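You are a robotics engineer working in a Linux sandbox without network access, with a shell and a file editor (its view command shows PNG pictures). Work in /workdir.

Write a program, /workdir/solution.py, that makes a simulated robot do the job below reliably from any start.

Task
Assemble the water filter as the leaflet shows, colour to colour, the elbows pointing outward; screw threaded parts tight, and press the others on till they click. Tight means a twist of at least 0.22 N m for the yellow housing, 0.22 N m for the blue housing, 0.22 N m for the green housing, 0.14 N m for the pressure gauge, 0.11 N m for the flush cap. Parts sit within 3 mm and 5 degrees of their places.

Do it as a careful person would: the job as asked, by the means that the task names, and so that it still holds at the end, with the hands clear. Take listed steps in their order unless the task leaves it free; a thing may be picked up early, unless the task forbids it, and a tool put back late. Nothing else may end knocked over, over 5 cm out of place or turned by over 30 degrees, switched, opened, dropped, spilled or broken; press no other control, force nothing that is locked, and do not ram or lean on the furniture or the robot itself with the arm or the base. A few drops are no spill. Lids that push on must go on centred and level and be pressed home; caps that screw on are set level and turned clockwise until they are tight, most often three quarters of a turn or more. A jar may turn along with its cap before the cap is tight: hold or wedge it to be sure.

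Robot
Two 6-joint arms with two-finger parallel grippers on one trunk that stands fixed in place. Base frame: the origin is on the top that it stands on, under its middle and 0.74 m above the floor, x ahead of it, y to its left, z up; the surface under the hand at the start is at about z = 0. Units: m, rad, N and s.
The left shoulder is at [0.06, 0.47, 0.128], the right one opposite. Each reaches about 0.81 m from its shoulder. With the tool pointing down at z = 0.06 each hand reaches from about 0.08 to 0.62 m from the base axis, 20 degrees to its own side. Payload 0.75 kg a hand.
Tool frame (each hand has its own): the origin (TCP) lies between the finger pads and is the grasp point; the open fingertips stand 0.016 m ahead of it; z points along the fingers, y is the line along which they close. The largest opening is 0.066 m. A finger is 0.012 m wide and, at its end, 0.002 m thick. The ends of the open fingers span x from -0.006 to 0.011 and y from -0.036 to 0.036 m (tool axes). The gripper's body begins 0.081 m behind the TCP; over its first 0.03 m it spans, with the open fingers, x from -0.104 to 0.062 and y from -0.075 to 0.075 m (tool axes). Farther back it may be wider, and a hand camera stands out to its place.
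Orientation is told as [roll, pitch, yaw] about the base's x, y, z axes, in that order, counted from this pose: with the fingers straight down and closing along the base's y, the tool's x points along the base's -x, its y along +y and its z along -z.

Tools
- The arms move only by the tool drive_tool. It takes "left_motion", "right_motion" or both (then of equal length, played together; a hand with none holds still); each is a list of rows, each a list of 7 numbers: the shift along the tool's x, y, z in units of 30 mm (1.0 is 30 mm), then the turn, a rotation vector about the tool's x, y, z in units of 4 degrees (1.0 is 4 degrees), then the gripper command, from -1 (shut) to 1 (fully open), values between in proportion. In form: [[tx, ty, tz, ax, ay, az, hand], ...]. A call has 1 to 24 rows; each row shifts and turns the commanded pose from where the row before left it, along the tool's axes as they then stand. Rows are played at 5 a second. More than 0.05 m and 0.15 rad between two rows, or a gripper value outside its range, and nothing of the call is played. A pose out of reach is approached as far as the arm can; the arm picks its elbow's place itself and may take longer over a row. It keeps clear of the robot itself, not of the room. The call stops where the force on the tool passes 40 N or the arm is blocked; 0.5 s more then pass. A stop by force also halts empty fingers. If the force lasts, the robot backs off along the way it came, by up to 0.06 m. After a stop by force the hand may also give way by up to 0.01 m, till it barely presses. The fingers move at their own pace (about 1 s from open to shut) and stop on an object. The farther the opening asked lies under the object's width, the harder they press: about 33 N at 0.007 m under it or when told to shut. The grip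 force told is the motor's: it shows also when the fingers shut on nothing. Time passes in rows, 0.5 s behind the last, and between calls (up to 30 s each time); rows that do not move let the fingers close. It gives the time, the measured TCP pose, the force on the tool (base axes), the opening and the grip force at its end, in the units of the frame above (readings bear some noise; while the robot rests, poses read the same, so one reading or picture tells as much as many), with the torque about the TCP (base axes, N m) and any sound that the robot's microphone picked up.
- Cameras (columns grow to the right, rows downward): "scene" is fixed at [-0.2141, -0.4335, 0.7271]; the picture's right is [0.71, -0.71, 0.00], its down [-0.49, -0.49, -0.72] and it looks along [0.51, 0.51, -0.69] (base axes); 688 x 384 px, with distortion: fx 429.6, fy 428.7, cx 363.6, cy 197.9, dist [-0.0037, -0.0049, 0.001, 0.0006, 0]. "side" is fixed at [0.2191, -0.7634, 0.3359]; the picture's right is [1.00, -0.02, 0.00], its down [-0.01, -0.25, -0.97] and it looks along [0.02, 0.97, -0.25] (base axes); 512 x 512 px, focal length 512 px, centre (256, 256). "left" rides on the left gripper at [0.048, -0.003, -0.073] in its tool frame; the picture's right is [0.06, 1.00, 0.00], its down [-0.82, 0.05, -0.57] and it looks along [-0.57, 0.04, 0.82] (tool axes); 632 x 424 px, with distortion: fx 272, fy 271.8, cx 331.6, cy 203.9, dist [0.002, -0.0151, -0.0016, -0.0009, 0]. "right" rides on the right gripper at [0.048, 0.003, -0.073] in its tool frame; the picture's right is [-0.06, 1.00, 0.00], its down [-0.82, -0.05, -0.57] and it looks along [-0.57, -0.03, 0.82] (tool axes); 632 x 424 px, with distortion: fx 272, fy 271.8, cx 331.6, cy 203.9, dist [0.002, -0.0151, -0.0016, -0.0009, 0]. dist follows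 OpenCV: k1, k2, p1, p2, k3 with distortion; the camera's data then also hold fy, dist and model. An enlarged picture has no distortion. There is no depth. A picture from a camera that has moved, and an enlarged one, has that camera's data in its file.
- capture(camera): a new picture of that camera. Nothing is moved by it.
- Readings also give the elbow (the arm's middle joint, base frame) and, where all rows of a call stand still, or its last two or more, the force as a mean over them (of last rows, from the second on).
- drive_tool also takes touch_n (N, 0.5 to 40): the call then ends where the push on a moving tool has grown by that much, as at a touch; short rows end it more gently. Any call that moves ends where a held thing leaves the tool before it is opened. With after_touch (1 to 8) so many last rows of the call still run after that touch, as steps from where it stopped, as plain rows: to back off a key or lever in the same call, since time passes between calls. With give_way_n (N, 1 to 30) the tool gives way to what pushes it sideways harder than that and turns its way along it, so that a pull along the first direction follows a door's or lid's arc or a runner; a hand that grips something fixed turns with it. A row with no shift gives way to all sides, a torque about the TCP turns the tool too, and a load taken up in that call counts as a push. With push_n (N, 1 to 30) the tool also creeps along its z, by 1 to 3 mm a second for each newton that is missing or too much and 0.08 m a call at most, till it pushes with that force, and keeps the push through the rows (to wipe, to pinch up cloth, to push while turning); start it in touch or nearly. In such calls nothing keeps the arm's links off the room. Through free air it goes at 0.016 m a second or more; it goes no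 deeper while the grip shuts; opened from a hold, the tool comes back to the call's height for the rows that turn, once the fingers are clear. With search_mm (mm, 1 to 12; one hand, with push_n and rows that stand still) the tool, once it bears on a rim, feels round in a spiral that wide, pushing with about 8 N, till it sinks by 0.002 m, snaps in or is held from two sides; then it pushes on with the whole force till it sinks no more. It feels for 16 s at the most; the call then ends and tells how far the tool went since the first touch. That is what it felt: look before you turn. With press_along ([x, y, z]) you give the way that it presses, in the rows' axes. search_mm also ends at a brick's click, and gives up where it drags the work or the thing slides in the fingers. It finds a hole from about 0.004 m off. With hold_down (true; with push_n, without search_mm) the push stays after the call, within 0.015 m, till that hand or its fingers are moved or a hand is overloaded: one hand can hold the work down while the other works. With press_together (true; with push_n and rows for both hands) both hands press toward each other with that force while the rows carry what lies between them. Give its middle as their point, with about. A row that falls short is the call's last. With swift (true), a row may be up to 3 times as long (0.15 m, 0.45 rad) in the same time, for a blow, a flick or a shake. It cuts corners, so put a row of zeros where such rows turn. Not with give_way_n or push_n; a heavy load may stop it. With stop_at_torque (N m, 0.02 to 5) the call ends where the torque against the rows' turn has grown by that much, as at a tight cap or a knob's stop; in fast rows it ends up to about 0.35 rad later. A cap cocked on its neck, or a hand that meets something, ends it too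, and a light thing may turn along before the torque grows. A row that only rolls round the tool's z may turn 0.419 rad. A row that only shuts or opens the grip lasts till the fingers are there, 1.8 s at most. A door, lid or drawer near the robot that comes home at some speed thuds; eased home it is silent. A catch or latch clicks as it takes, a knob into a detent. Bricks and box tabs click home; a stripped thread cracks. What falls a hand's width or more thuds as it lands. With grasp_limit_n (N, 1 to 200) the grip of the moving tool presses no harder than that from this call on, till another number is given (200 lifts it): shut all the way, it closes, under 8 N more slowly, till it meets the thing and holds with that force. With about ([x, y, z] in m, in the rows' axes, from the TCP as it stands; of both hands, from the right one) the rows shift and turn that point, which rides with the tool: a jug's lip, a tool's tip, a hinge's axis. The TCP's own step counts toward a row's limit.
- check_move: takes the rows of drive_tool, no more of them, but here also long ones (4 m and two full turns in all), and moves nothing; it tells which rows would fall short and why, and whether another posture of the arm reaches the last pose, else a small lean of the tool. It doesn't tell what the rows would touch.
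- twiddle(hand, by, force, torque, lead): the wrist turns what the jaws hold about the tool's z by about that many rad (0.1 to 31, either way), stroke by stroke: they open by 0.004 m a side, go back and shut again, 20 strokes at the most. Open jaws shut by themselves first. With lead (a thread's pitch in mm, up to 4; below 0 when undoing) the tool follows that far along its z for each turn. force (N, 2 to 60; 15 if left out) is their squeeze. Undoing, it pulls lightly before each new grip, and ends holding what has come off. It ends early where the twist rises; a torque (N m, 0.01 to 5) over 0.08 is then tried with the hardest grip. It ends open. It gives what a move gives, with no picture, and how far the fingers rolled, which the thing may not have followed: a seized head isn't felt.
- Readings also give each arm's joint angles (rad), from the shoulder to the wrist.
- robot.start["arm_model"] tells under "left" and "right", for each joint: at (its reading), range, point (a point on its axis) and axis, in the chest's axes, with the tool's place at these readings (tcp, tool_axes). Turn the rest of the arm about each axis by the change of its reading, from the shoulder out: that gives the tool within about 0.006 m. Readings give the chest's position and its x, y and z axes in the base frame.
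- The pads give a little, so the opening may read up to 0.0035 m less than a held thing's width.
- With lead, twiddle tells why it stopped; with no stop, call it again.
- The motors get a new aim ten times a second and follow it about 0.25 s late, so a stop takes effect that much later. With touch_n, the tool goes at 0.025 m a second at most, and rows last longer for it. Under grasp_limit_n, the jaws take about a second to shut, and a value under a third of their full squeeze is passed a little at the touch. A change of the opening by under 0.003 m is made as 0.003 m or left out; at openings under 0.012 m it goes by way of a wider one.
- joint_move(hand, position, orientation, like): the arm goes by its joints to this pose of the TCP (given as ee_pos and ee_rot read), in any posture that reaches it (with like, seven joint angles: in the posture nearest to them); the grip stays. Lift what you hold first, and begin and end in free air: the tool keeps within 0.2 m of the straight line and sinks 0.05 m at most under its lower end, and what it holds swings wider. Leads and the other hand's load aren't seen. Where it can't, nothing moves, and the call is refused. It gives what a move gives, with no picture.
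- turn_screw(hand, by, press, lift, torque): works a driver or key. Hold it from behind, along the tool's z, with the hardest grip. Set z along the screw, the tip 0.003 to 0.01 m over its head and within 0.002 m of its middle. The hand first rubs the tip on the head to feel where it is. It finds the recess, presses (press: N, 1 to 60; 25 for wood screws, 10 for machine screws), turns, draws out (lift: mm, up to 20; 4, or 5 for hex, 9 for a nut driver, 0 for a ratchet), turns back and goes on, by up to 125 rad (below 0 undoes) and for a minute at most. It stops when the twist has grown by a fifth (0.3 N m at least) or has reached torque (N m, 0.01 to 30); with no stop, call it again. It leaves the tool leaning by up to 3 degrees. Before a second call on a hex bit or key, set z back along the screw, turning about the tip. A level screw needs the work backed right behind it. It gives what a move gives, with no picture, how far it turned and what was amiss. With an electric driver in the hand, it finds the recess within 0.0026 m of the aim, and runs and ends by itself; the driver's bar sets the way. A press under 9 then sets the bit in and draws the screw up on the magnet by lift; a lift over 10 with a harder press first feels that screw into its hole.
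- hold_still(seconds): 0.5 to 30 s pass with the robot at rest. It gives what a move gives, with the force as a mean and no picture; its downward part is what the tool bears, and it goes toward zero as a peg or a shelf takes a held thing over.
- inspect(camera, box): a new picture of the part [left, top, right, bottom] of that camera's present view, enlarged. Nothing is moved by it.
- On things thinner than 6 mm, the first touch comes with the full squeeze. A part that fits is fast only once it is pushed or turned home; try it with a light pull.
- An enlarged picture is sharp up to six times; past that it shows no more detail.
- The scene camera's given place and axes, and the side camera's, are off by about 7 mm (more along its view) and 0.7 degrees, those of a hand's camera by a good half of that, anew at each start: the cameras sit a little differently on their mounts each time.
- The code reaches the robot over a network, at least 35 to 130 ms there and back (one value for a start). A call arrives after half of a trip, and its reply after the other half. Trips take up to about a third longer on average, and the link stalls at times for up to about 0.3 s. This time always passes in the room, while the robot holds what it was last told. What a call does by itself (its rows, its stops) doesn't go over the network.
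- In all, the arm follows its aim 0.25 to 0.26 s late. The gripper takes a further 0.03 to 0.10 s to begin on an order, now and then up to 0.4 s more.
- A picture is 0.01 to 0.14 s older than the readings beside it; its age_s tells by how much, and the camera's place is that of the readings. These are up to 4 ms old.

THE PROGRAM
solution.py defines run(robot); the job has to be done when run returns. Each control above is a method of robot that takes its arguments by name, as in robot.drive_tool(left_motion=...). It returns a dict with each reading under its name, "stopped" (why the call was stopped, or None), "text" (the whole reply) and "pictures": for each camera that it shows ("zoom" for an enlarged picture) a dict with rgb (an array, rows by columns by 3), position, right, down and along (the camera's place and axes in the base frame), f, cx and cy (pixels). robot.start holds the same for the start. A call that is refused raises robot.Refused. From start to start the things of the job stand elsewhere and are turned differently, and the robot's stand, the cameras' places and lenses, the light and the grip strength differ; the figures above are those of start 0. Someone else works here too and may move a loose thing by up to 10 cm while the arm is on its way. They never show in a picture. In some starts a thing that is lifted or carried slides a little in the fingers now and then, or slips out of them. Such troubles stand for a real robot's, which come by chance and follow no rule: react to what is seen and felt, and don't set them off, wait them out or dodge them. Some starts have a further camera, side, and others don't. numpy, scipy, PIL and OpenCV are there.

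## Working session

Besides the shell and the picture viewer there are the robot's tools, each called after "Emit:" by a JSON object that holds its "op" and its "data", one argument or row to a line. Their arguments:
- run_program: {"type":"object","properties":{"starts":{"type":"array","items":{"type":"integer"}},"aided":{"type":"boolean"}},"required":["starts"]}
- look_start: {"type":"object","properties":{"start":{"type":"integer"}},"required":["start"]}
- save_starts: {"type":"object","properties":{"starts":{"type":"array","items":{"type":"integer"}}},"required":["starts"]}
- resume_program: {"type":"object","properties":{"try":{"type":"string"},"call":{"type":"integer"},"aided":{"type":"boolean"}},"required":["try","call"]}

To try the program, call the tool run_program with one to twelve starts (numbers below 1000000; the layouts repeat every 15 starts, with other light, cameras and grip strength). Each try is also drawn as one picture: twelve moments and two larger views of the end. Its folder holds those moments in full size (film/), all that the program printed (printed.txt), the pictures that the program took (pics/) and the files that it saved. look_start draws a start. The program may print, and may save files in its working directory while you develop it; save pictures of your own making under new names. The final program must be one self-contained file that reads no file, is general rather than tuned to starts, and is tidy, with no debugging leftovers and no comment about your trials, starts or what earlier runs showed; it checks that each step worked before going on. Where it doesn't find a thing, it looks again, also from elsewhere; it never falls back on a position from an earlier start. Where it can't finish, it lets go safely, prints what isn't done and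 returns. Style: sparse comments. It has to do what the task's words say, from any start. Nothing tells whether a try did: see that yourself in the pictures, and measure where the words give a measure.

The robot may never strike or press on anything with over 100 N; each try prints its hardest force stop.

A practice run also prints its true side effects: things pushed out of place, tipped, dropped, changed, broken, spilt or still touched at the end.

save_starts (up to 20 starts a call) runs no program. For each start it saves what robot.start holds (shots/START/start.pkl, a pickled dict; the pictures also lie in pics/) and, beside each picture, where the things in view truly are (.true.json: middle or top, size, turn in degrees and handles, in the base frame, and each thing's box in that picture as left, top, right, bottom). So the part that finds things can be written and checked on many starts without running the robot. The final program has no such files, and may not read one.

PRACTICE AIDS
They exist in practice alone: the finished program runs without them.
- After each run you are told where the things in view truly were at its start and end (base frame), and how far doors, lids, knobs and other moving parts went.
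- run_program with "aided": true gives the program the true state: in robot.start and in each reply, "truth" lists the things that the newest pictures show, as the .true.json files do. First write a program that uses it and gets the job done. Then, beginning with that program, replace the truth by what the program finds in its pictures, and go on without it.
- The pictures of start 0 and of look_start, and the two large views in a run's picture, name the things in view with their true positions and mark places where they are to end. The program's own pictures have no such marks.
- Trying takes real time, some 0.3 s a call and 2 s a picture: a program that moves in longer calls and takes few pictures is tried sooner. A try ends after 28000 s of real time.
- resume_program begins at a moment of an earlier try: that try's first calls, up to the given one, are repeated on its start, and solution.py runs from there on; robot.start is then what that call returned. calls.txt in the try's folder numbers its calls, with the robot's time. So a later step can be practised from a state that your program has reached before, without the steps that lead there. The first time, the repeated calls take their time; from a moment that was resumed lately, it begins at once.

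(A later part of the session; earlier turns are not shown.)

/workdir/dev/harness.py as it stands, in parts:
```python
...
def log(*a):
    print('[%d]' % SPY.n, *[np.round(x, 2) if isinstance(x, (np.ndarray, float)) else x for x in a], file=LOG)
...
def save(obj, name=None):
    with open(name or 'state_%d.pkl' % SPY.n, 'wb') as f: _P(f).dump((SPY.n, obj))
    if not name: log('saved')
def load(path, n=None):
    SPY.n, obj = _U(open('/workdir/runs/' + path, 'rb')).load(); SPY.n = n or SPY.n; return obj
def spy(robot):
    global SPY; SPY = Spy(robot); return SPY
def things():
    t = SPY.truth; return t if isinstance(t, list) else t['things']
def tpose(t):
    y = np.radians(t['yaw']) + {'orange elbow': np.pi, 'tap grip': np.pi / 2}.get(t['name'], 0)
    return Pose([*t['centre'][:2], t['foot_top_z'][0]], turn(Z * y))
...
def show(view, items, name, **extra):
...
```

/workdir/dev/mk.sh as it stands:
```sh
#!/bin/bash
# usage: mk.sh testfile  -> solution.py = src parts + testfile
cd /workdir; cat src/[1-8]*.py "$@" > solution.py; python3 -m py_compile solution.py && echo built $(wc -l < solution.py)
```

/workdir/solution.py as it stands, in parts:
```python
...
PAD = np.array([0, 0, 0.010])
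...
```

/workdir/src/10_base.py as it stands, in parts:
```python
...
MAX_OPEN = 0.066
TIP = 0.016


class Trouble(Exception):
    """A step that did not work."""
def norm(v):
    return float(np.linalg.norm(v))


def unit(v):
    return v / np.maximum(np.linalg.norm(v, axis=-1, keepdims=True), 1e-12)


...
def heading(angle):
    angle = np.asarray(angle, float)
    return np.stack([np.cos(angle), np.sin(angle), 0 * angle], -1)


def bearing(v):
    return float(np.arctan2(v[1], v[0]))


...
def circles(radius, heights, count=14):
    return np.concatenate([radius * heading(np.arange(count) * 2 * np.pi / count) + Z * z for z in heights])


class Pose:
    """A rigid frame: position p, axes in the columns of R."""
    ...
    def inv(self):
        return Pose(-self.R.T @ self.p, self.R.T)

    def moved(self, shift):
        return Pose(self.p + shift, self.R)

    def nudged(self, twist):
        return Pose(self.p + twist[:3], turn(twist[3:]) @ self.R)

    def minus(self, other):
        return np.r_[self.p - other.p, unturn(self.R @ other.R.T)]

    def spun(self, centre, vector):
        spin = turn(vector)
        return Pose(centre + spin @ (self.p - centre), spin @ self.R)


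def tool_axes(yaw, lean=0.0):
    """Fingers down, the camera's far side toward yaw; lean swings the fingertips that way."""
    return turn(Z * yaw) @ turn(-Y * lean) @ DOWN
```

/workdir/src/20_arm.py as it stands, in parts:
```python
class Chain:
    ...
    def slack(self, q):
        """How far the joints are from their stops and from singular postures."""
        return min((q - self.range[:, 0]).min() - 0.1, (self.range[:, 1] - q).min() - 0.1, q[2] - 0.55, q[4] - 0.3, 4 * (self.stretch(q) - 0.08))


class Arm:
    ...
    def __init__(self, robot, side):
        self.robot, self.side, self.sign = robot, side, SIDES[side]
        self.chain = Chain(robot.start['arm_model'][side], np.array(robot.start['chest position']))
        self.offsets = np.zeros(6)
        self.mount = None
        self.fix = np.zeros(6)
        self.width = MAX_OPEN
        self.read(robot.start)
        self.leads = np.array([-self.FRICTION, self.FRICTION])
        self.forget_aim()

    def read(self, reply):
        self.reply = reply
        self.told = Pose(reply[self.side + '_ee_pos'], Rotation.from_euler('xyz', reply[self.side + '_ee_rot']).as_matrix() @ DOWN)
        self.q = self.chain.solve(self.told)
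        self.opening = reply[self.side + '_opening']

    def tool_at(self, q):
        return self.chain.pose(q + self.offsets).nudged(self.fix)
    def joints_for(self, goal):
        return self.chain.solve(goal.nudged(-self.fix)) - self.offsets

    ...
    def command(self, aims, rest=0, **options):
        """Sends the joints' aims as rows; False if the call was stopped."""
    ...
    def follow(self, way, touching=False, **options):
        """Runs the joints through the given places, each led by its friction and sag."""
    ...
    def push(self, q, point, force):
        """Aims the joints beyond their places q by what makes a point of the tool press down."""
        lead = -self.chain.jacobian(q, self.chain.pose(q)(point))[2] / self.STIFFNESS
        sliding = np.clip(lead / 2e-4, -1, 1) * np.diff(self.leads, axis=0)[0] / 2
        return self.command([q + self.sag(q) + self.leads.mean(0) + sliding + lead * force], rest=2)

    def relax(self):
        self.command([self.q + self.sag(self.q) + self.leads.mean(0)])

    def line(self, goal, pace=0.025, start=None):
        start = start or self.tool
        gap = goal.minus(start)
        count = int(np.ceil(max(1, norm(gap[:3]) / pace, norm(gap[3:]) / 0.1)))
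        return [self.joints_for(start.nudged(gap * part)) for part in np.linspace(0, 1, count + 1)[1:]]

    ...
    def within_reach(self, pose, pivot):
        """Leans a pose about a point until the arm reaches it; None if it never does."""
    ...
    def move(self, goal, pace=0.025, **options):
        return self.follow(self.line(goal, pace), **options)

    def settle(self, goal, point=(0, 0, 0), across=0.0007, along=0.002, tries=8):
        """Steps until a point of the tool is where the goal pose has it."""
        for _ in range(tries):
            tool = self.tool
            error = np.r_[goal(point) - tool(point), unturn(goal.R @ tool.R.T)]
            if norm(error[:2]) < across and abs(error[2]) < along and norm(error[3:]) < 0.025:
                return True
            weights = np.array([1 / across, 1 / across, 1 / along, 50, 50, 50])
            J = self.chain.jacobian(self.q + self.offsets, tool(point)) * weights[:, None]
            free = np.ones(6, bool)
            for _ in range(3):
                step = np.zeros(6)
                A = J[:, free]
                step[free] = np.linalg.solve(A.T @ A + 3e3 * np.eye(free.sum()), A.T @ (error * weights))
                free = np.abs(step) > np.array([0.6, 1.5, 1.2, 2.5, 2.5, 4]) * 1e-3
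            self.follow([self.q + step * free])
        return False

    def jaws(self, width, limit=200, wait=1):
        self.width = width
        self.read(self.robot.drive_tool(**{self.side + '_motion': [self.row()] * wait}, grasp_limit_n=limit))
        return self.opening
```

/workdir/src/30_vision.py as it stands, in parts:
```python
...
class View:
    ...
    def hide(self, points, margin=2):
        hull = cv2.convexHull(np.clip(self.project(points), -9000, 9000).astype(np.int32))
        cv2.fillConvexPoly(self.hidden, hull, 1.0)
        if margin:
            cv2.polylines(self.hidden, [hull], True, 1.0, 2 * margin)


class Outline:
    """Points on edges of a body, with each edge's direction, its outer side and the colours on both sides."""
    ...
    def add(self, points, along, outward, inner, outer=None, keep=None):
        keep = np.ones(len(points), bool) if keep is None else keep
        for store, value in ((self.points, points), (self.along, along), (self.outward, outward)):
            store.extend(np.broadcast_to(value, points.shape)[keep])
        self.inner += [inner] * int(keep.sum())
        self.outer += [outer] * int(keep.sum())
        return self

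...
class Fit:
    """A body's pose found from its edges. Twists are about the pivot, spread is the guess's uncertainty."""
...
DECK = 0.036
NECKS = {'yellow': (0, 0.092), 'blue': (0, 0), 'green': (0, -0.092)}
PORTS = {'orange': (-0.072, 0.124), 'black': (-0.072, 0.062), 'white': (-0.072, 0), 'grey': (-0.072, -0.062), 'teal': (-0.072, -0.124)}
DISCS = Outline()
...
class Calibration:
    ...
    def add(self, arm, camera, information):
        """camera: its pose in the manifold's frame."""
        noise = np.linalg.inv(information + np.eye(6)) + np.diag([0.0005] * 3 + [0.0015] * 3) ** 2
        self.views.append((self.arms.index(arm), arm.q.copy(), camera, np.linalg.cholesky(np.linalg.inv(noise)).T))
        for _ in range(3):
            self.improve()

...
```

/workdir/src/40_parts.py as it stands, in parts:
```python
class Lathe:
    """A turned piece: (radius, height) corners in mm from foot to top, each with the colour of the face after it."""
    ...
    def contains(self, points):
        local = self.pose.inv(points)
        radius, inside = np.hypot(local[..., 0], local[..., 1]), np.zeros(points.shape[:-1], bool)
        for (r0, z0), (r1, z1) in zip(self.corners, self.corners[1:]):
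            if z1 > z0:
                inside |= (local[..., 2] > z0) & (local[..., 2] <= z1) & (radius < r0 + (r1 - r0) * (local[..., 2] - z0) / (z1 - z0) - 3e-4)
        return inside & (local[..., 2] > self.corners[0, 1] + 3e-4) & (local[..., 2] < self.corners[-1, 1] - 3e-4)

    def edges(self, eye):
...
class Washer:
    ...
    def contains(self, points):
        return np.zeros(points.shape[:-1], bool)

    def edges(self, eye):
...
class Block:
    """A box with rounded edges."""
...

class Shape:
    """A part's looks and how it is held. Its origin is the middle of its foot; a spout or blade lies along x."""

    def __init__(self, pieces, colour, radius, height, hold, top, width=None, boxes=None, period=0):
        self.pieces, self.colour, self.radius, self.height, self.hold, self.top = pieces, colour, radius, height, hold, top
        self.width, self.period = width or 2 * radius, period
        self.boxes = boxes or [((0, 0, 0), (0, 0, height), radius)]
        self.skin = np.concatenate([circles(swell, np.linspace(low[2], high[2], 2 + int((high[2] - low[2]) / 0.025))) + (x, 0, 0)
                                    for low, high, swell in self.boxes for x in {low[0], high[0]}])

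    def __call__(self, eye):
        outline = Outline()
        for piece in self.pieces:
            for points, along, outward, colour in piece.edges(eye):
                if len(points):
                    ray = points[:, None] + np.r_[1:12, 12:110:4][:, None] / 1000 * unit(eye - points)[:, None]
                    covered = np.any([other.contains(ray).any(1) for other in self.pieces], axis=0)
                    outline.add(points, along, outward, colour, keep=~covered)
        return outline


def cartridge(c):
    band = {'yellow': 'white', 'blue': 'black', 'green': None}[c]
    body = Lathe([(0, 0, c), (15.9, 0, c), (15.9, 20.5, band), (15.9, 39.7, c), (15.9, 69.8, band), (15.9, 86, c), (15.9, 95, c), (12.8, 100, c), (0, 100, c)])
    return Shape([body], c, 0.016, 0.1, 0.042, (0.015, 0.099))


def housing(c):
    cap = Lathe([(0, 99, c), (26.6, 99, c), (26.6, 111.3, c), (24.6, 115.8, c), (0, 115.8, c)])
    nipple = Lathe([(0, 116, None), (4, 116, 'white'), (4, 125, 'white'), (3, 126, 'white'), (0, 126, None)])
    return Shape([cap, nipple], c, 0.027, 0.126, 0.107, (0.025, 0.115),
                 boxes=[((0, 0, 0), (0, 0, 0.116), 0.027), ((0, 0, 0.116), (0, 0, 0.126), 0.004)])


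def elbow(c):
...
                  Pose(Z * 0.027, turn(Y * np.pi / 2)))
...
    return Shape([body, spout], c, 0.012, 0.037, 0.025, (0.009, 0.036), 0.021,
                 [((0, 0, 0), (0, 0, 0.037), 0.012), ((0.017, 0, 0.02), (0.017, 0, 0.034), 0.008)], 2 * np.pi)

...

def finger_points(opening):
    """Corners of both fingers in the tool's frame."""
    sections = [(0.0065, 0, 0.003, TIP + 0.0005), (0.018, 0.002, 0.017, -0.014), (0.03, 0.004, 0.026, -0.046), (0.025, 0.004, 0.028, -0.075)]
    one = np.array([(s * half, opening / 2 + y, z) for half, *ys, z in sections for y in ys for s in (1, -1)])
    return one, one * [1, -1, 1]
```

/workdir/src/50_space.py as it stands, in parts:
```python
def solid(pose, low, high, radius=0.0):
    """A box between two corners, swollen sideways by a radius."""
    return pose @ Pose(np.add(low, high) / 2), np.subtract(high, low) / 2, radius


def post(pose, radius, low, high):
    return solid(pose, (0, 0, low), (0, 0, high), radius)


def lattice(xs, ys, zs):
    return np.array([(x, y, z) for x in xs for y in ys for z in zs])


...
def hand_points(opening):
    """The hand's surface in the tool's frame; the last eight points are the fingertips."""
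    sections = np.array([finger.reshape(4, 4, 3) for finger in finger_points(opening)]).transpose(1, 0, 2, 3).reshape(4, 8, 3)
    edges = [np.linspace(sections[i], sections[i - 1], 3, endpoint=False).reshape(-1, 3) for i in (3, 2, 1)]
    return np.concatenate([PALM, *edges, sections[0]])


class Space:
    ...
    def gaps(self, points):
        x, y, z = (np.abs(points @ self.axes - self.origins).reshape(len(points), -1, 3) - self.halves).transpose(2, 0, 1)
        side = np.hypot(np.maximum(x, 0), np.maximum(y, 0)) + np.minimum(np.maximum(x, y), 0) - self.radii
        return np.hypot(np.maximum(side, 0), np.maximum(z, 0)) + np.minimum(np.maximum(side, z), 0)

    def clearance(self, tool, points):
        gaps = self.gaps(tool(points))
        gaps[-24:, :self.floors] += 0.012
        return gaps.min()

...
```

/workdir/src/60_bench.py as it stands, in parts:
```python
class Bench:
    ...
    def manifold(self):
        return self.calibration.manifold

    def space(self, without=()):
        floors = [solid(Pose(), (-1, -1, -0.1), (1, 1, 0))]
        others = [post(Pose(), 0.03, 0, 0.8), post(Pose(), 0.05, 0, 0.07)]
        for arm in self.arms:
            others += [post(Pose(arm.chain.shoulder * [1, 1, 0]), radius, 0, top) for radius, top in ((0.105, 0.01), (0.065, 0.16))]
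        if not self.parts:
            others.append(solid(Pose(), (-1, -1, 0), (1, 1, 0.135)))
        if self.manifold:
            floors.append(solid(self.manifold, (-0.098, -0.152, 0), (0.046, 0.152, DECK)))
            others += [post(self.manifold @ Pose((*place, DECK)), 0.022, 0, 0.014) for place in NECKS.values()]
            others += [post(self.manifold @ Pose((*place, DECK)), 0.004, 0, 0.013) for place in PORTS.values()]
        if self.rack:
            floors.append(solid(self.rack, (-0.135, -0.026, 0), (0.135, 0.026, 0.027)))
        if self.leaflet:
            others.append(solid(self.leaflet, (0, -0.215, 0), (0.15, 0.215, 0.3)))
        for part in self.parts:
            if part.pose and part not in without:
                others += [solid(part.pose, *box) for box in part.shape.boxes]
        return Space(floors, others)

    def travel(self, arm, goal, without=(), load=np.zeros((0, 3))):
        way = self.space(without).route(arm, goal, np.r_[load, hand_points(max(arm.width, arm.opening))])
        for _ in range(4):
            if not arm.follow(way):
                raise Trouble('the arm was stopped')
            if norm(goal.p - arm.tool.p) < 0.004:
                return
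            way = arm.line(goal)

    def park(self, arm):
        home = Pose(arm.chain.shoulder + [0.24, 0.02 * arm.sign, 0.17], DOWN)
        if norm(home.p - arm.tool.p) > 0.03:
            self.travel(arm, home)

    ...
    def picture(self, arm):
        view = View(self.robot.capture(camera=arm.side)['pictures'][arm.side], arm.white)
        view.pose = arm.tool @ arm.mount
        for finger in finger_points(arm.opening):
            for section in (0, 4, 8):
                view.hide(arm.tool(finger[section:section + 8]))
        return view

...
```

```bash
cd /workdir; python3 - <<'EOF'
s=open('src/40_parts.py').read()
a=s.index('class Shape:'); b=s.index('def finger_points')
s=s[:a]+'''class Shape:
    """A part's looks and how it is held. Its origin is the middle of its foot; a spout or blade lies along x."""

    def __init__(self, pieces, colour, radius, height, hold, width=None, boxes=None, period=0, sway=0.06):
        self.pieces, self.colour, self.radius, self.height, self.hold = pieces, colour, radius, height, hold
        self.width, self.period, self.sway = width or 2 * radius, period, sway
        self.opening = min(MAX_OPEN, self.width + 0.02)
        self.boxes = boxes or [((0, 0, 0), (0, 0, height), radius)]
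        self.skin = np.concatenate([circles(swell, np.linspace(low[2], high[2], 2 + int((high[2] - low[2]) / 0.025))) + (x, 0, 0)
                                    for low, high, swell in self.boxes for x in {low[0], high[0]}])

    def __call__(self, eye):
        outline = Outline()
        for piece in self.pieces:
            for points, along, outward, colour in piece.edges(eye):
                if len(points):
                    ray = points[:, None] + np.r_[1:12, 12:110:4][:, None] / 1000 * unit(eye - points)[:, None]
                    covered = np.any([other.contains(ray).any(1) for other in self.pieces], axis=0)
                    outline.add(points, along, outward, colour, keep=~covered)
        return outline

    def hand(self, yaw, lean, aside=0.0):
        """The tool's pose, in the part's frame, for a grip."""
        return Pose(Z * self.hold, tool_axes(yaw, lean)) @ Pose(Y * aside - PAD)


def cartridge(c):
    band = {'yellow': 'white', 'blue': 'black', 'green': None}[c]
    body = Lathe([(0, 0, c), (15.9, 0, c), (15.9, 20.5, band), (15.9, 39.7, c), (15.9, 69.8, band), (15.9, 86, c), (15.9, 95, c),
                  (12.8, 100, c), (0, 100, c)])
    return Shape([body], c, 0.016, 0.1, 0.042)


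def housing(c):
    cap = Lathe([(0, 99, c), (26.6, 99, c), (26.6, 111.3, c), (24.6, 115.8, c), (0, 115.8, c)])
    nipple = Lathe([(0, 116, None), (4, 116, 'white'), (4, 124.8, 'white'), (3, 125.8, 'white'), (0, 125.8, None)])
    boxes = [((0, 0, 0), (0, 0, 0.116), 0.027), ((0, 0, 0.116), (0, 0, 0.126), 0.004)]
    return Shape([cap, nipple], c, 0.027, 0.126, 0.107, boxes=boxes, sway=0.004)


def elbow(c):
    spout = Lathe([(0, 9, c), (6.4, 9, c), (6.4, 20.3, None), (5.8, 20.3, 'white'), (5.8, 23.8, 'white'), (0, 23.8, None)],
                  Pose(Z * 0.027, turn(Y * np.pi / 2)))
    body = Lathe([(0, 0, c), (11.6, 0, c), (11.6, 17, c), (10.5, 17, c), (10.5, 33.8, c), (8.4, 37, c), (0, 37, c)])
    boxes = [((0, 0, 0), (0, 0, 0.037), 0.012), ((0.017, 0, 0.02), (0.017, 0, 0.034), 0.008)]
    return Shape([body, spout], c, 0.012, 0.037, 0.025, 0.021, boxes, 2 * np.pi, 0.03)


def knob(c, radius, height, bevel, hold):
    corners = [(0, 0), (radius, 0), (radius, height - bevel), (radius - bevel, height), (0, height)]
    return Shape([Lathe([(*corner, c) for corner in corners])], c, radius / 1000, height / 1000, hold, sway=0.02)


def gauge():
    body = Lathe([(0, 0, None), (12, 0, None), (12, 15, None), (20, 15, None), (20, 32, None), (18, 32, 'white'), (0, 32, None)])
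    return Shape([body], 'white', 0.02, 0.032, 0.024, sway=0.02)


def tap():
    hub = Lathe([(0, 0, 'black'), (11.7, 0, 'black'), (11.7, 16.2, 'black'), (0, 16.2, None)])
    blade = Block((0, 0, 0.0231), (0.0197, 0.0058, 0.0069), 0.003, 'black')
    boxes = [((0, 0, 0), (0, 0, 0.017), 0.012), ((-0.015, 0, 0.017), (0.015, 0, 0.03), 0.006)]
    return Shape([hub, blade], 'black', 0.012, 0.03, 0.026, 0.012, boxes, np.pi, 0.03)


RING = Shape([Washer(0.0221, 0.0274, 0.0031, 'black')], 'black', 0.0275, 0.004, 0.0045, 0.005)
SHAPES = {'seal ring': RING, 'vent cap': knob('red', 8.7, 17, 1.7, 0.011), 'flush cap': knob('grey', 12.7, 22, 3.2, 0.013),
          'pressure gauge': gauge(), 'tap grip': tap(), 'orange elbow': elbow('orange'), 'teal elbow': elbow('teal')}
for _colour in NECKS:
    SHAPES[_colour + ' cartridge'], SHAPES[_colour + ' housing'] = cartridge(_colour), housing(_colour)


class Part:
    def __init__(self, name, pose=None):
        self.name, self.shape, self.pose, self.seat = name, SHAPES[name], pose, None


'''+s[b:]
open('src/40_parts.py','w').write(s)
s=open('src/10_base.py').read()
s=s.replace("TIP = 0.016\n","TIP = 0.016\nPAD = 0.010 * Z\n")
open('src/10_base.py','w').write(s)

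s=open('src/20_arm.py').read()
s=s.replace("""        self.width = MAX_OPEN
        self.read""","""        self.width, self.heard = MAX_OPEN, ''
        self.read""")
s=s.replace("""        self.opening = reply[self.side + '_opening']
""","""        self.opening = reply[self.side + '_opening']
        self.heard += str(reply.get('heard', ''))
""")
a=s.index('    def settle('); b=s.index('    def jaws(')
s=s[:a]+'''    def lower(self, goal, point, tolerance=0.0006, rise=0.01, bias=np.zeros(3)):
        """Comes down to a pose until a point of the tool is on it, aiming off by the last miss; gives that bias."""
        for attempt in range(6):
            aim = goal.moved(bias)
            self.follow(self.line(aim.moved(Z * rise), 0.012) + self.line(aim, 0.0035, aim.moved(Z * rise)), touching=True)
            miss = goal(point) - self.tool(point)
            log('      lower', miss * 1000)
            if norm(miss[:2]) < tolerance * (1 + 0.15 * attempt) and abs(miss[2]) < 0.0015:
                return bias
            bias = bias + np.clip(0.8 * miss, -0.004, 0.004)
        if norm(miss) > 0.003:
            raise Trouble('the hand does not get to its place')
        return bias

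    @property
    def twist(self):
        """The clockwise torque that the hand puts on what it holds."""
        axis = self.tool.R[:, 2]
        return float(np.dot(self.reply[self.side + '_torque'], axis) / axis[2])

'''+s[b:]
open('src/20_arm.py','w').write(s)
EOF
cat > src/70_plan.py <<'EOF'


class Seat:
    """Where a part ends. entry: how far above that its foot meets the pin; passing: what it has to get over first."""

    def __init__(self, label, name, place, entry, height=0.0, yaw=0.0, twist=0.0, passing=0.0, base=None):
        self.label, self.name, self.entry, self.twist, self.base = label, name, entry, twist, base
        self.local, self.passing = Pose((*place, DECK + height), turn(Z * yaw)), max(passing, entry)
        self.part, self.done = None, False


def leaflet_steps():
    housings = [Seat(c + ' housing', c + ' housing', p, 0.008, 0.004, twist=0.22, passing=0.096) for c, p in NECKS.items()]
    return [*(Seat(f'seal ring on the {c} neck', 'seal ring', p, 0.012) for c, p in NECKS.items()),
            *(Seat(c + ' cartridge', c + ' cartridge', p, 0.018) for c, p in NECKS.items()),
            *housings,
            *(Seat('vent cap on the ' + h.name, 'vent cap', h.local.p[:2], 0.01, 0.12, base=h) for h in housings),
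            Seat('flush cap', 'flush cap', PORTS['grey'], 0.012, twist=0.11),
            Seat('pressure gauge', 'pressure gauge', PORTS['white'], 0.012, twist=0.14),
            Seat('tap grip', 'tap grip', PORTS['black'], 0.013),
            Seat('orange elbow', 'orange elbow', PORTS['orange'], 0.013, yaw=np.pi / 2),
            Seat('teal elbow', 'teal elbow', PORTS['teal'], 0.013, yaw=-np.pi / 2)]


class Leg:
    """One carry: the arm, its pose in the part's frame, and the part's pose at the end."""

    def __init__(self, arm, hand, target, lean):
        self.arm, self.hand, self.target, self.lean = arm, hand, target, lean


class Planner:
    """Chooses arm, grip and turn for a part, by way of a free spot on the table where one carry won't do."""
    LEANS = (0, 0.15, 0.3, 0.45, 0.6)
    YAWS = np.arange(24) * np.pi / 12

    def __init__(self, bench, part):
        self.bench, self.part, self.shape, self.space = bench, part, part.shape, bench.space([part])
        self.points = hand_points(self.shape.opening)

    def cost(self, arm, tool, rise=0.03):
        q = arm.joints_for(tool)
        if min(arm.chain.slack(q), arm.chain.slack(arm.joints_for(tool.moved(Z * rise)))) < 0:
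            return np.inf
        gap = min(self.space.clearance(tool.moved(Z * up), self.points) for up in (0, 0.025, 0.06))
        return np.inf if gap < 0.002 else (max(0, 0.018 - gap) / 0.008) ** 2 + 0.1 * q[5] ** 2 + 0.6 * q[3] ** 2

    def grips(self, final):
        """Each way to hold the part: its offset, and the turns about the part that come to the same grip."""
        if self.shape is RING:
            return [(aside, self.YAWS) for aside in (0.0255, -0.0255)]
        if self.shape.period > np.pi:
            return [(0, [middle + off]) for middle in (np.pi, 0)[:2 - final] for off in (0, 0.3, -0.3)]
        return [(0, [0, np.pi] if self.shape.period else self.YAWS)]

    def best_turn(self, arm, pose, yaws, lean, aside):
        if self.shape is RING and self.bench.on_rack(pose):
            yaws = bearing(self.bench.rack.R[:, 1]) - bearing(pose.R[:, 0]) + np.array([0, np.pi])
        return min((self.cost(arm, pose @ self.shape.hand(yaw, lean, aside)), yaw) for yaw in yaws)

    def stroke(self, arm, pose, lean):
        """The first yaw and the length of the longest clockwise turn that the hand can make on the part."""
        first = bearing(pose.p - arm.chain.shoulder) - bearing(pose.R[:, 0])
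        best, run = (0, 0), 0
        for yaw in first + np.arange(-2.7, 2.71, 0.1):
            run = run + 1 if self.cost(arm, pose @ self.shape.hand(yaw, lean), 0.015) < 2.5 + 0.1 * (yaw - first) ** 2 else 0
            best = max(best, ((run - 1) * 0.1, yaw))
        return best[1], best[0]

    def leg(self, arm, lean, pose, target, aside, yaws, end):
        cost, yaw = self.best_turn(arm, pose, yaws, lean, aside)
        return cost, Leg(arm, self.shape.hand(yaw, lean, aside), target @ Pose(R=turn(Z * (end - yaw))), lean)

    def endings(self, seat):
        """Each way to hold the part at its seat, with its cost."""
        target = self.bench.manifold @ seat.local
        for arm in self.bench.arms:
            for lean in self.LEANS:
                for aside, yaws in self.grips(True):
                    if seat.twist:
                        yaw, length = self.stroke(arm, target, lean)
                        cost = 3 / length ** 2 if length > 0.7 else np.inf
                    else:
                        cost, yaw = self.best_turn(arm, target.moved(Z * seat.entry * (self.shape is RING)), yaws, lean, aside)
                    if cost < np.inf:
                        yield cost + (lean / self.shape.ease) ** 2, arm, lean, target, aside, yaws, yaw

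    def last_leg(self, endings, pose):
        best = (np.inf, None)
        for cost, arm, lean, *rest in endings:
            if cost < best[0]:
                more, leg = self.leg(arm, lean, pose, *rest)
                best = min(best, (cost + more, leg), key=first_item)
        return best

    def spots(self, arms):
        """Free places on the table, those that the arms reach best first."""
        grid = lattice(np.arange(0.1, 0.53, 0.02), np.arange(-0.36, 0.37, 0.02), [0.01])
        room = self.space.gaps(grid)[:, 1:].min(1) - self.shape.radius
        far = sum(np.maximum(np.linalg.norm((grid - arm.chain.shoulder)[:, :2], axis=1) - 0.47, 0) for arm in arms)
        cost = far / 0.05 + np.maximum(0.065 - room, 0) / 0.015 + 2 * np.linalg.norm(grid - self.part.pose.p, axis=1)
        found = []
        for spot in grid[room > 0.025][np.argsort(cost[room > 0.025])] * [1, 1, 0]:
            if len(found) < 5 and all(norm(spot - other) > 0.05 for other in found):
                found.append(spot)
        return found

    def plan(self, seat):
        endings = sorted(self.endings(seat), key=first_item)
        if not endings:
            raise Trouble('no hand gets to its seat')
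        best = self.last_leg(endings, self.part.pose)
        log('   direct', best[0], [(round(e[0], 2), e[1].side, e[2]) for e in endings[:4]])
        if best[0] > endings[0][0] + 2:
            starts = [(self.best_turn(arm, self.part.pose, yaws, lean, aside), arm, lean, aside, yaws)
                      for arm in self.bench.arms for lean in self.LEANS for aside, yaws in self.grips(False)]
            starts = sorted(((cost + 4 * lean ** 2, yaw, arm, lean, *rest) for (cost, yaw), arm, lean, *rest in starts), key=first_item)
            for spot in self.spots([starts[0][2], endings[0][1]]):
                for pose in (Pose(spot, turn(Z * yaw)) for yaw in (self.YAWS[::3] if self.shape.period else [0])):
                    after = 2 + self.last_leg(endings[:6], pose)[0]
                    for cost, yaw, arm, lean, aside, yaws in starts:
                        if after + cost < best[0]:
                            more, end = self.best_turn(arm, pose, yaws, lean, aside)
                            leg = Leg(arm, self.shape.hand(yaw, lean, aside), pose @ Pose(R=turn(Z * (end - yaw))), lean)
                            best = min(best, (after + cost + more, leg), key=first_item)
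        if best[1] is None or best[0] == np.inf:
            raise Trouble('no hand gets a grip on it')
        log('   plan', best[0], best[1].arm.side, best[1].lean, best[1].target.p * 1000)
        return best[1]
EOF
python3 - <<'EOF'
s=open('/workdir/src/10_base.py').read()
s=s.replace("def unit(v):","def first_item(pair):\n    return pair[0]\n\n\ndef unit(v):")
open('/workdir/src/10_base.py','w').write(s)
s=open('/workdir/src/40_parts.py').read()
s=s.replace("period=0, sway=0.06):","period=0, sway=0.06, ease=0.35):").replace("self.width, self.period, self.sway = width or 2 * radius, period, sway","self.width, self.period, self.sway, self.ease = width or 2 * radius, period, sway, ease")
s=s.replace("0.016, 0.1, 0.042)","0.016, 0.1, 0.042, ease=0.1)").replace("boxes=boxes, sway=0.004)","boxes=boxes, sway=0.004, ease=0.05)")
open('/workdir/src/40_parts.py','w').write(s)
s=open('/workdir/src/60_bench.py').read()
s=s.replace("""            others += [post(self.manifold @ Pose((*place, DECK)), 0.022, 0, 0.014) for place in NECKS.values()]
            others += [post(self.manifold @ Pose((*place, DECK)), 0.004, 0, 0.013) for place in PORTS.values()]
""","""            floors += [post(self.manifold @ Pose((*place, DECK)), 0.022, 0, 0.0135) for place in NECKS.values()]
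            floors += [post(self.manifold @ Pose((*place, DECK)), 0.004, 0, 0.013) for place in PORTS.values()]
""")
s=s.replace("""                others += [solid(part.pose, *box) for box in part.shape.boxes]
""","""                (floors if part.seat or part.shape is RING else others).extend(solid(part.pose, *box) for box in part.shape.boxes)
""")
s=s.replace("""    def travel(""","""    def on_rack(self, pose):
        return bool(self.rack) and (np.abs(self.rack.inv(pose.p) - Z * 0.027) < (0.14, 0.03, 0.012)).all()

    def travel(""")
open('/workdir/src/60_bench.py','w').write(s)
EOF
cat > src/80_job.py <<'EOF'


class Job:
    PITCH = 0.003

    def __init__(self, bench):
        self.bench, self.seats = bench, leaflet_steps()
        self.arm = self.part = self.grip = None

    def use(self, arm):
        for other in self.bench.arms:
            if other is not arm:
                self.bench.park(other)
        self.arm = arm

    def holding(self):
        return abs(self.arm.opening - self.part.shape.width + 0.001) < min(0.005, 0.6 * self.part.shape.width)

    def see(self, spread=0.005, rise=0.0015):
        """Measures the part where it stands."""
        part, view = self.part, self.bench.picture(self.arm)
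        spreads = [spread, spread, rise, 1e-4, 1e-4, 0.2 if part.shape.period else 1e-4]
        fit = Fit(view, part.shape, part.pose, spreads, (12, 6, 3, 2))
        log('   see', fit.pose.minus(part.pose) * 1000, fit.count, fit.share); dbg(view, part, fit.pose, 'see')
        if fit.count < 15 or fit.share < 0.25:
            raise Trouble('it is not where it was')
        part.pose = fit.pose

    def see_in_hand(self, seat=None):
        """Measures the part in the fingers and, near its seat, the hand against the manifold."""
        arm, shape, bench = self.arm, self.part.shape, self.bench
        if not self.holding():
            raise Trouble('it is not in the fingers')
        view, tool = bench.picture(arm), arm.tool
        spreads = [0.003, 0.0007, 0.003, min(0.008, shape.sway), shape.sway, 0.1 if shape.period else 1e-4]
        fit = Fit(view, shape, tool @ self.grip, spreads, (12, 6, 3, 2), tool(PAD), tool.R)
        log('   in hand', (tool.inv @ fit.pose).minus(self.grip) * 1000, fit.count, fit.share)
        if fit.count < 12 or fit.share < 0.2:
            dbg(view, self.part, fit.pose, 'lost')
            raise Trouble('it has slid in the fingers')
        self.grip = tool.inv @ fit.pose
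        extra = []
        if seat:
            base = seat.base.part if seat.base else None
            for other in bench.parts:
                if other.pose and other.shape is not RING and other is not base:
                    view.hide((fit.pose if other is self.part else other.pose)(other.shape.skin))
            looks, pose = (base.shape, base.pose) if base else (lambda eye: DISCS, bench.manifold)
            mark = Fit(view, looks, pose, [0.002] * 3 + [0.003] * 3, (6, 3, 2), tool.p)
            log('   fix', (pose @ mark.pose.inv @ tool).minus(tool) * 1000, mark.count, mark.share)
            extra = mark.pose(np.array(looks(mark.pose.inv(view.pose.p)).points))
            if mark.count >= 15:
                arm.fix = (pose @ mark.pose.inv @ tool).minus(arm.chain.pose(arm.q + arm.offsets))
        dbg(view, self.part, fit.pose, 'hand', extra)

    def close_on(self, hand):
        """Brings the open fingers down round the part and shuts them."""
        arm, part = self.arm, self.part
        arm.width = part.shape.opening
        up = Z * (part.shape.height - part.shape.hold + 0.025)
        for _ in range(3):
            hover = (part.pose @ hand).moved(up)
            self.bench.travel(arm, arm.within_reach(hover, hover(PAD)) or hover)
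            self.see()
            if norm((part.pose @ hand)(PAD) + up - arm.tool(PAD)) < 0.006:
                break
        arm.lower(part.pose @ hand, PAD, 0.002)
        self.see(0.002)
        if norm((part.pose @ hand)(PAD) - arm.tool(PAD)) > 0.0018:
            arm.lower(part.pose @ hand, PAD, 0.0012)
        arm.jaws(0)
        found = hand.inv.nudged((arm.tool.inv @ part.pose).minus(hand.inv) * [1, 0, 1, 0, 1, part.shape.period > np.pi])
        log('   shut', arm.opening * 1000, found.minus(hand.inv) * 1000)
        self.grip = found
        if not self.holding():
            raise Trouble('the fingers missed it')

    def take(self, leg):
        self.use(leg.arm)
        self.arm.fix = np.zeros(6)
        self.close_on(leg.hand)
        self.arm.move(self.arm.tool.moved(Z * 0.02), 0.01)
        self.see_in_hand()

    def at(self, target, rise=0.0):
        return target.moved(Z * rise) @ self.grip.inv

    def carry(self, target, rise):
        goal = self.at(target, rise)
        self.bench.travel(self.arm, self.arm.within_reach(goal, goal(self.grip.p)) or goal, [self.part], self.grip(self.part.shape.skin))

    def let_go(self, pose):
        arm, shape = self.arm, self.part.shape
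        arm.relax()
        arm.jaws(0.014 if shape is RING else shape.opening)
        self.part.pose, self.grip = pose, None
        arm.move(arm.tool.moved(Z * (shape.height - shape.hold + 0.025)), 0.012)

    def set_down(self, target):
        self.carry(target, 0.02)
        self.see_in_hand()
        self.arm.move(self.at(target, -0.002), 0.004, touching=True)
        pose = self.arm.tool @ self.grip
        self.let_go(Pose(pose.p * [1, 1, 0], turn(Z * bearing(pose.R[:, 0]))))

    def height(self, target):
        return self.arm.tool(self.grip.p)[2] - target.p[2]

    def enter(self, seat, target):
        """Lowers the part onto its pin or neck; gives the place to aim at."""
        arm = self.arm
        self.carry(target, seat.passing + 0.02)
        self.see_in_hand(seat)
        if seat.passing > seat.entry:
            above = self.at(target, seat.passing + 0.006)
            arm.move(arm.within_reach(above, above(self.grip.p)) or above, 0.005)
            arm.move(self.at(target, seat.passing - 0.012), 0.004, touching=True)
            if self.height(target) > seat.passing - 0.005:
                raise Trouble('it does not go over the cartridge')
        bias = np.zeros(3)
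        for attempt in range(8):
            aim = target.moved(heading(attempt * 2.4) * 0.001 * (attempt > 1))
            arm.move(self.at(aim, seat.entry + 0.012), 0.008)
            self.see_in_hand(seat)
            bias = arm.lower(self.at(aim, seat.entry + 0.003), self.grip.p, bias=bias)
            aim = aim.moved(bias)
            if self.part.shape is RING:
                return aim
            arm.move(self.at(aim, seat.entry - 0.006), 0.002, touching=True, rest=1)
            log('   touch', (arm.tool(self.grip.p) - target.p) * 1000, arm.force, tr(self.part.name))
            if self.height(target) < seat.entry - 0.0025 or seat.twist:
                return aim
        raise Trouble('it does not go on')

    def press(self, aim):
        arm = self.arm
        out = unit((aim.p - arm.chain.shoulder) * [1, 1, 0])
        pushes = [(force, 0, 0) for force in (4, 9, 14, 19, 24, 29)]
        pushes += [(31, *shift) for shift in ((3, 0), (-3, 0), (6, 0), (-6, 0), (0, 8), (0, -8), (0, 0))]
        arm.heard = ''
        for force, ahead, aside in pushes:
            shift = (ahead * out + aside * np.cross(Z, out)) / 1000
            arm.push(arm.joints_for(self.at(aim.moved(shift), 0.002)), self.grip.p, force)
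            log('   push', force, ahead, aside, (arm.tool(self.grip.p) - aim.p) * 1000, arm.force, arm.heard)
            if 'snap' in arm.heard or 'click' in arm.heard:
                return True
        return False

    def turn(self, start, centre, angle, **options):
        """Turns the hand clockwise from a pose about an upright axis, following the thread; False at a stop."""
        parts = np.linspace(0, angle, 2 + int(abs(angle) / 0.12))[1:]
        way = [start.spun(centre, -Z * part).moved(-Z * max(part, 0) * self.PITCH / (2 * np.pi)) for part in parts]
        return self.arm.follow([self.arm.joints_for(pose) for pose in way], **options)

    def screw(self, seat, aim, lean):
        arm, part, home = self.arm, self.part, self.bench.manifold @ seat.local
        yaw, length = Planner(self.bench, part).stroke(arm, home, lean)
        hand = part.shape.hand(yaw, lean)
        log('   stroke', yaw, length)
        rise = self.height(home)
        self.turn(self.at(aim, rise - 0.003), aim.p, length, touching=True, stop_at_torque=0.25)
        log('   first', (arm.tool(self.grip.p) - home.p) * 1000, arm.twist, arm.force, tr(part.name))
        for _ in range(int(30 / length)):
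            rise = self.height(home)
            arm.relax()
            arm.jaws(part.shape.opening)
            part.pose = home.moved(Z * rise)
            self.turn(part.pose @ part.shape.hand(yaw - length, lean), home.p, -length)
            self.see(0.002, 0.003)
            log('   stands', (part.pose.p - home.p) * 1000, tr(part.name))
            arm.lower(part.pose @ hand, PAD, 0.001, 0.006)
            arm.jaws(0, min(33, 0.42 / part.shape.width))
            self.grip = arm.tool.inv @ part.pose
            free = self.turn(part.pose @ hand, part.pose.p, length, touching=True, stop_at_torque=0.15)
            log('   turned', free, arm.twist, (arm.tool(self.grip.p) - home.p) * 1000, tr(part.name))
            if not free:
                break
        arm.jaws(0)
        start, base = arm.tool, arm.aim - arm.q
        for step in np.arange(1, 16) * 0.015:
            arm.command([arm.joints_for(start.spun(part.pose.p, -Z * step)) + base], rest=1)
            log('   tighten', step, arm.twist, tr(part.name))
            if arm.twist > 2.2 * seat.twist:
                break
        return True

    def fit(self, seat):
        home = self.bench.manifold @ seat.local
        loose = [part for part in self.bench.parts if part.name == seat.name and not part.seat]
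        self.part = part = min(loose, key=lambda p: norm(p.pose.p - home.p))
        for _ in range(3):
            leg = Planner(self.bench, part).plan(seat)
            self.take(leg)
            if norm(leg.target.p - home.p) < 0.001:
                break
            self.set_down(leg.target)
        aim = self.enter(seat, leg.target)
        ok = part.shape is RING or (self.screw(seat, aim, leg.lean) if seat.twist else self.press(aim))
        self.let_go(leg.target)
        self.see(0.003, 0.004)
        log('   END', seat.label, ok, (part.pose.p - home.p) * 1000, tr(part.name))
        part.pose, part.seat, seat.part, seat.done = leg.target, seat, part, True
EOF
cat > dev/exp.py <<'EOF'

def tr(name):
    if not SPY.truth: return ''
    L = [t for t in things() if t['name'] == name]
    if len(L) > 1 and JOB: L = [min(L, key=lambda t: norm(np.array(t['centre']) - JOB.arm.tool.p))]
    return [(t['centre'], t['yaw'], t['tilt']) for t in L]
JOB = None
def dbg(view, part, pose, tag, extra=()):
    P = part.shape(pose.inv(view.pose.p)).points
    show(view, [(pose(np.array(P)) if len(P) else [], (255, 0, 255)), (extra, (0, 255, 0))], tag, part=part.name, pp=pose.p, pR=pose.R)
def resume(robot, path, n=None):
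    global JOB
    spy(robot); JOB, SPY.cams = load(path, n)
    for a in JOB.bench.arms: a.read(robot.start)
    return JOB
def go(job, until=99):
    for seat in job.seats[:until]:
        if not seat.done:
            log('STEP', seat.label)
            job.fit(seat); save((job, SPY.cams))
EOF
cat > dev/e1.py <<'EOF'
def run(robot):
    global JOB
    spy(robot); b, T, SPY.cams = load('011_start6/state_34.pkl')
    for a in b.arms:
        a.heard = ''; a.read(robot.start); a.leads = np.array([-a.FRICTION, a.FRICTION])
    b.parts = [Part(t['name'], tpose(t) @ Pose(-X * .006 * ('elbow' in t['name']))) for t in T] + [Part('flush cap', Pose([.175, .412, 0]))]
    r = [p for p in b.parts if p.name == 'seal ring']
    b.rack = Pose(r[1].pose.p * [1, 1, 0], turn(Z * bearing(r[0].pose.p - r[2].pose.p)))
    JOB = Job(b); go(JOB)
EOF
dev/mk.sh dev/harness.py dev/exp.py dev/e1.py
```

```text
built 1289
```

Emit:
{"op": "resume_program", "data": {
  "try": "011_start6",
  "call": 34,
  "aided": true
}}

```text
start 6: the program crashed; ended at 562 s after 315 calls; force stops 0; side effects: prefilter housing2 is still touched; picture: runs/025_start6/film.png
truly, at the start (base frame, m): seal ring middle [0.422, 0.154, 0.029], turned -77.0 degrees; seal ring middle [0.442, 0.068, 0.029], turned -77.0 degrees; seal ring middle [0.461, -0.018, 0.029], turned -77.0 degrees; yellow cartridge middle [0.403, 0.361, 0.05], turned -109.0 degrees; yellow housing middle [0.545, -0.158, 0.063], turned -74.0 degrees; vent cap middle [0.154, -0.083, 0.009], turned -65.0 degrees; blue cartridge middle [0.264, 0.342, 0.05], turned -124.0 degrees; blue housing middle [0.454, -0.214, 0.063], turned -113.0 degrees; vent cap middle [0.368, -0.246, 0.009], turned -98.0 degrees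; green cartridge middle [0.484, 0.233, 0.05], turned -83.0 degrees; green housing middle [0.337, -0.183, 0.063], turned -62.0 degrees; vent cap middle [0.24, -0.167, 0.009], turned -70.0 degrees; orange elbow middle [0.307, 0.28, 0.019], turned -157.0 degrees; teal elbow middle [0.413, 0.257, 0.019], turned 25.0 degrees; tap grip middle [0.16, 0.16, 0.015], turned 11.0 degrees; pressure gauge middle [0.131, 0.238, 0.016], turned -120.0 degrees
truly, at the end (base frame, m): seal ring middle [0.312, 0.132, 0.038], turned -141.0 degrees; seal ring middle [0.311, 0.041, 0.038], turned -155.0 degrees; seal ring middle [0.313, -0.052, 0.038], turned -26.0 degrees; yellow cartridge middle [0.312, 0.132, 0.087], turned -150.0 degrees; yellow housing middle [0.312, 0.132, 0.103], turned 157.0 degrees; vent cap middle [0.154, -0.083, 0.009], turned -65.0 degrees; blue cartridge middle [0.312, 0.04, 0.087], turned -150.0 degrees; blue housing middle [0.312, 0.04, 0.103], turned 90.0 degrees; vent cap middle [0.368, -0.246, 0.009], turned -98.0 degrees; green cartridge middle [0.312, -0.052, 0.086], turned -150.0 degrees; green housing middle [0.312, -0.052, 0.111], turned 108.0 degrees; vent cap middle [0.24, -0.167, 0.009], turned -70.0 degrees; orange elbow middle [0.307, 0.28, 0.019], turned -157.0 degrees; teal elbow middle [0.413, 0.257, 0.019], turned 25.0 degrees; tap grip middle [0.16, 0.16, 0.015], turned 11.0 degrees; pressure gauge middle [0.131, 0.238, 0.016], turned -120.0 degrees
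Traceback (most recent call last):
  File "solution.py", line 1289, in run
    JOB = Job(b); go(JOB)
                  ~~^^^^^
  File "solution.py", line 1280, in go
    job.fit(seat); save((job, SPY.cams))
    ~~~~~~~^^^^^^
  File "solution.py", line 1201, in fit
    aim = self.enter(seat, leg.target)
  File "solution.py", line 1129, in enter
    bias = arm.lower(self.at(aim, seat.entry + 0.003), self.grip.p, bias=bias)
  File "solution.py", line 271, in lower
    raise Trouble('the hand does not get to its place')
<run_path>.Trouble: the hand does not get to its place
```

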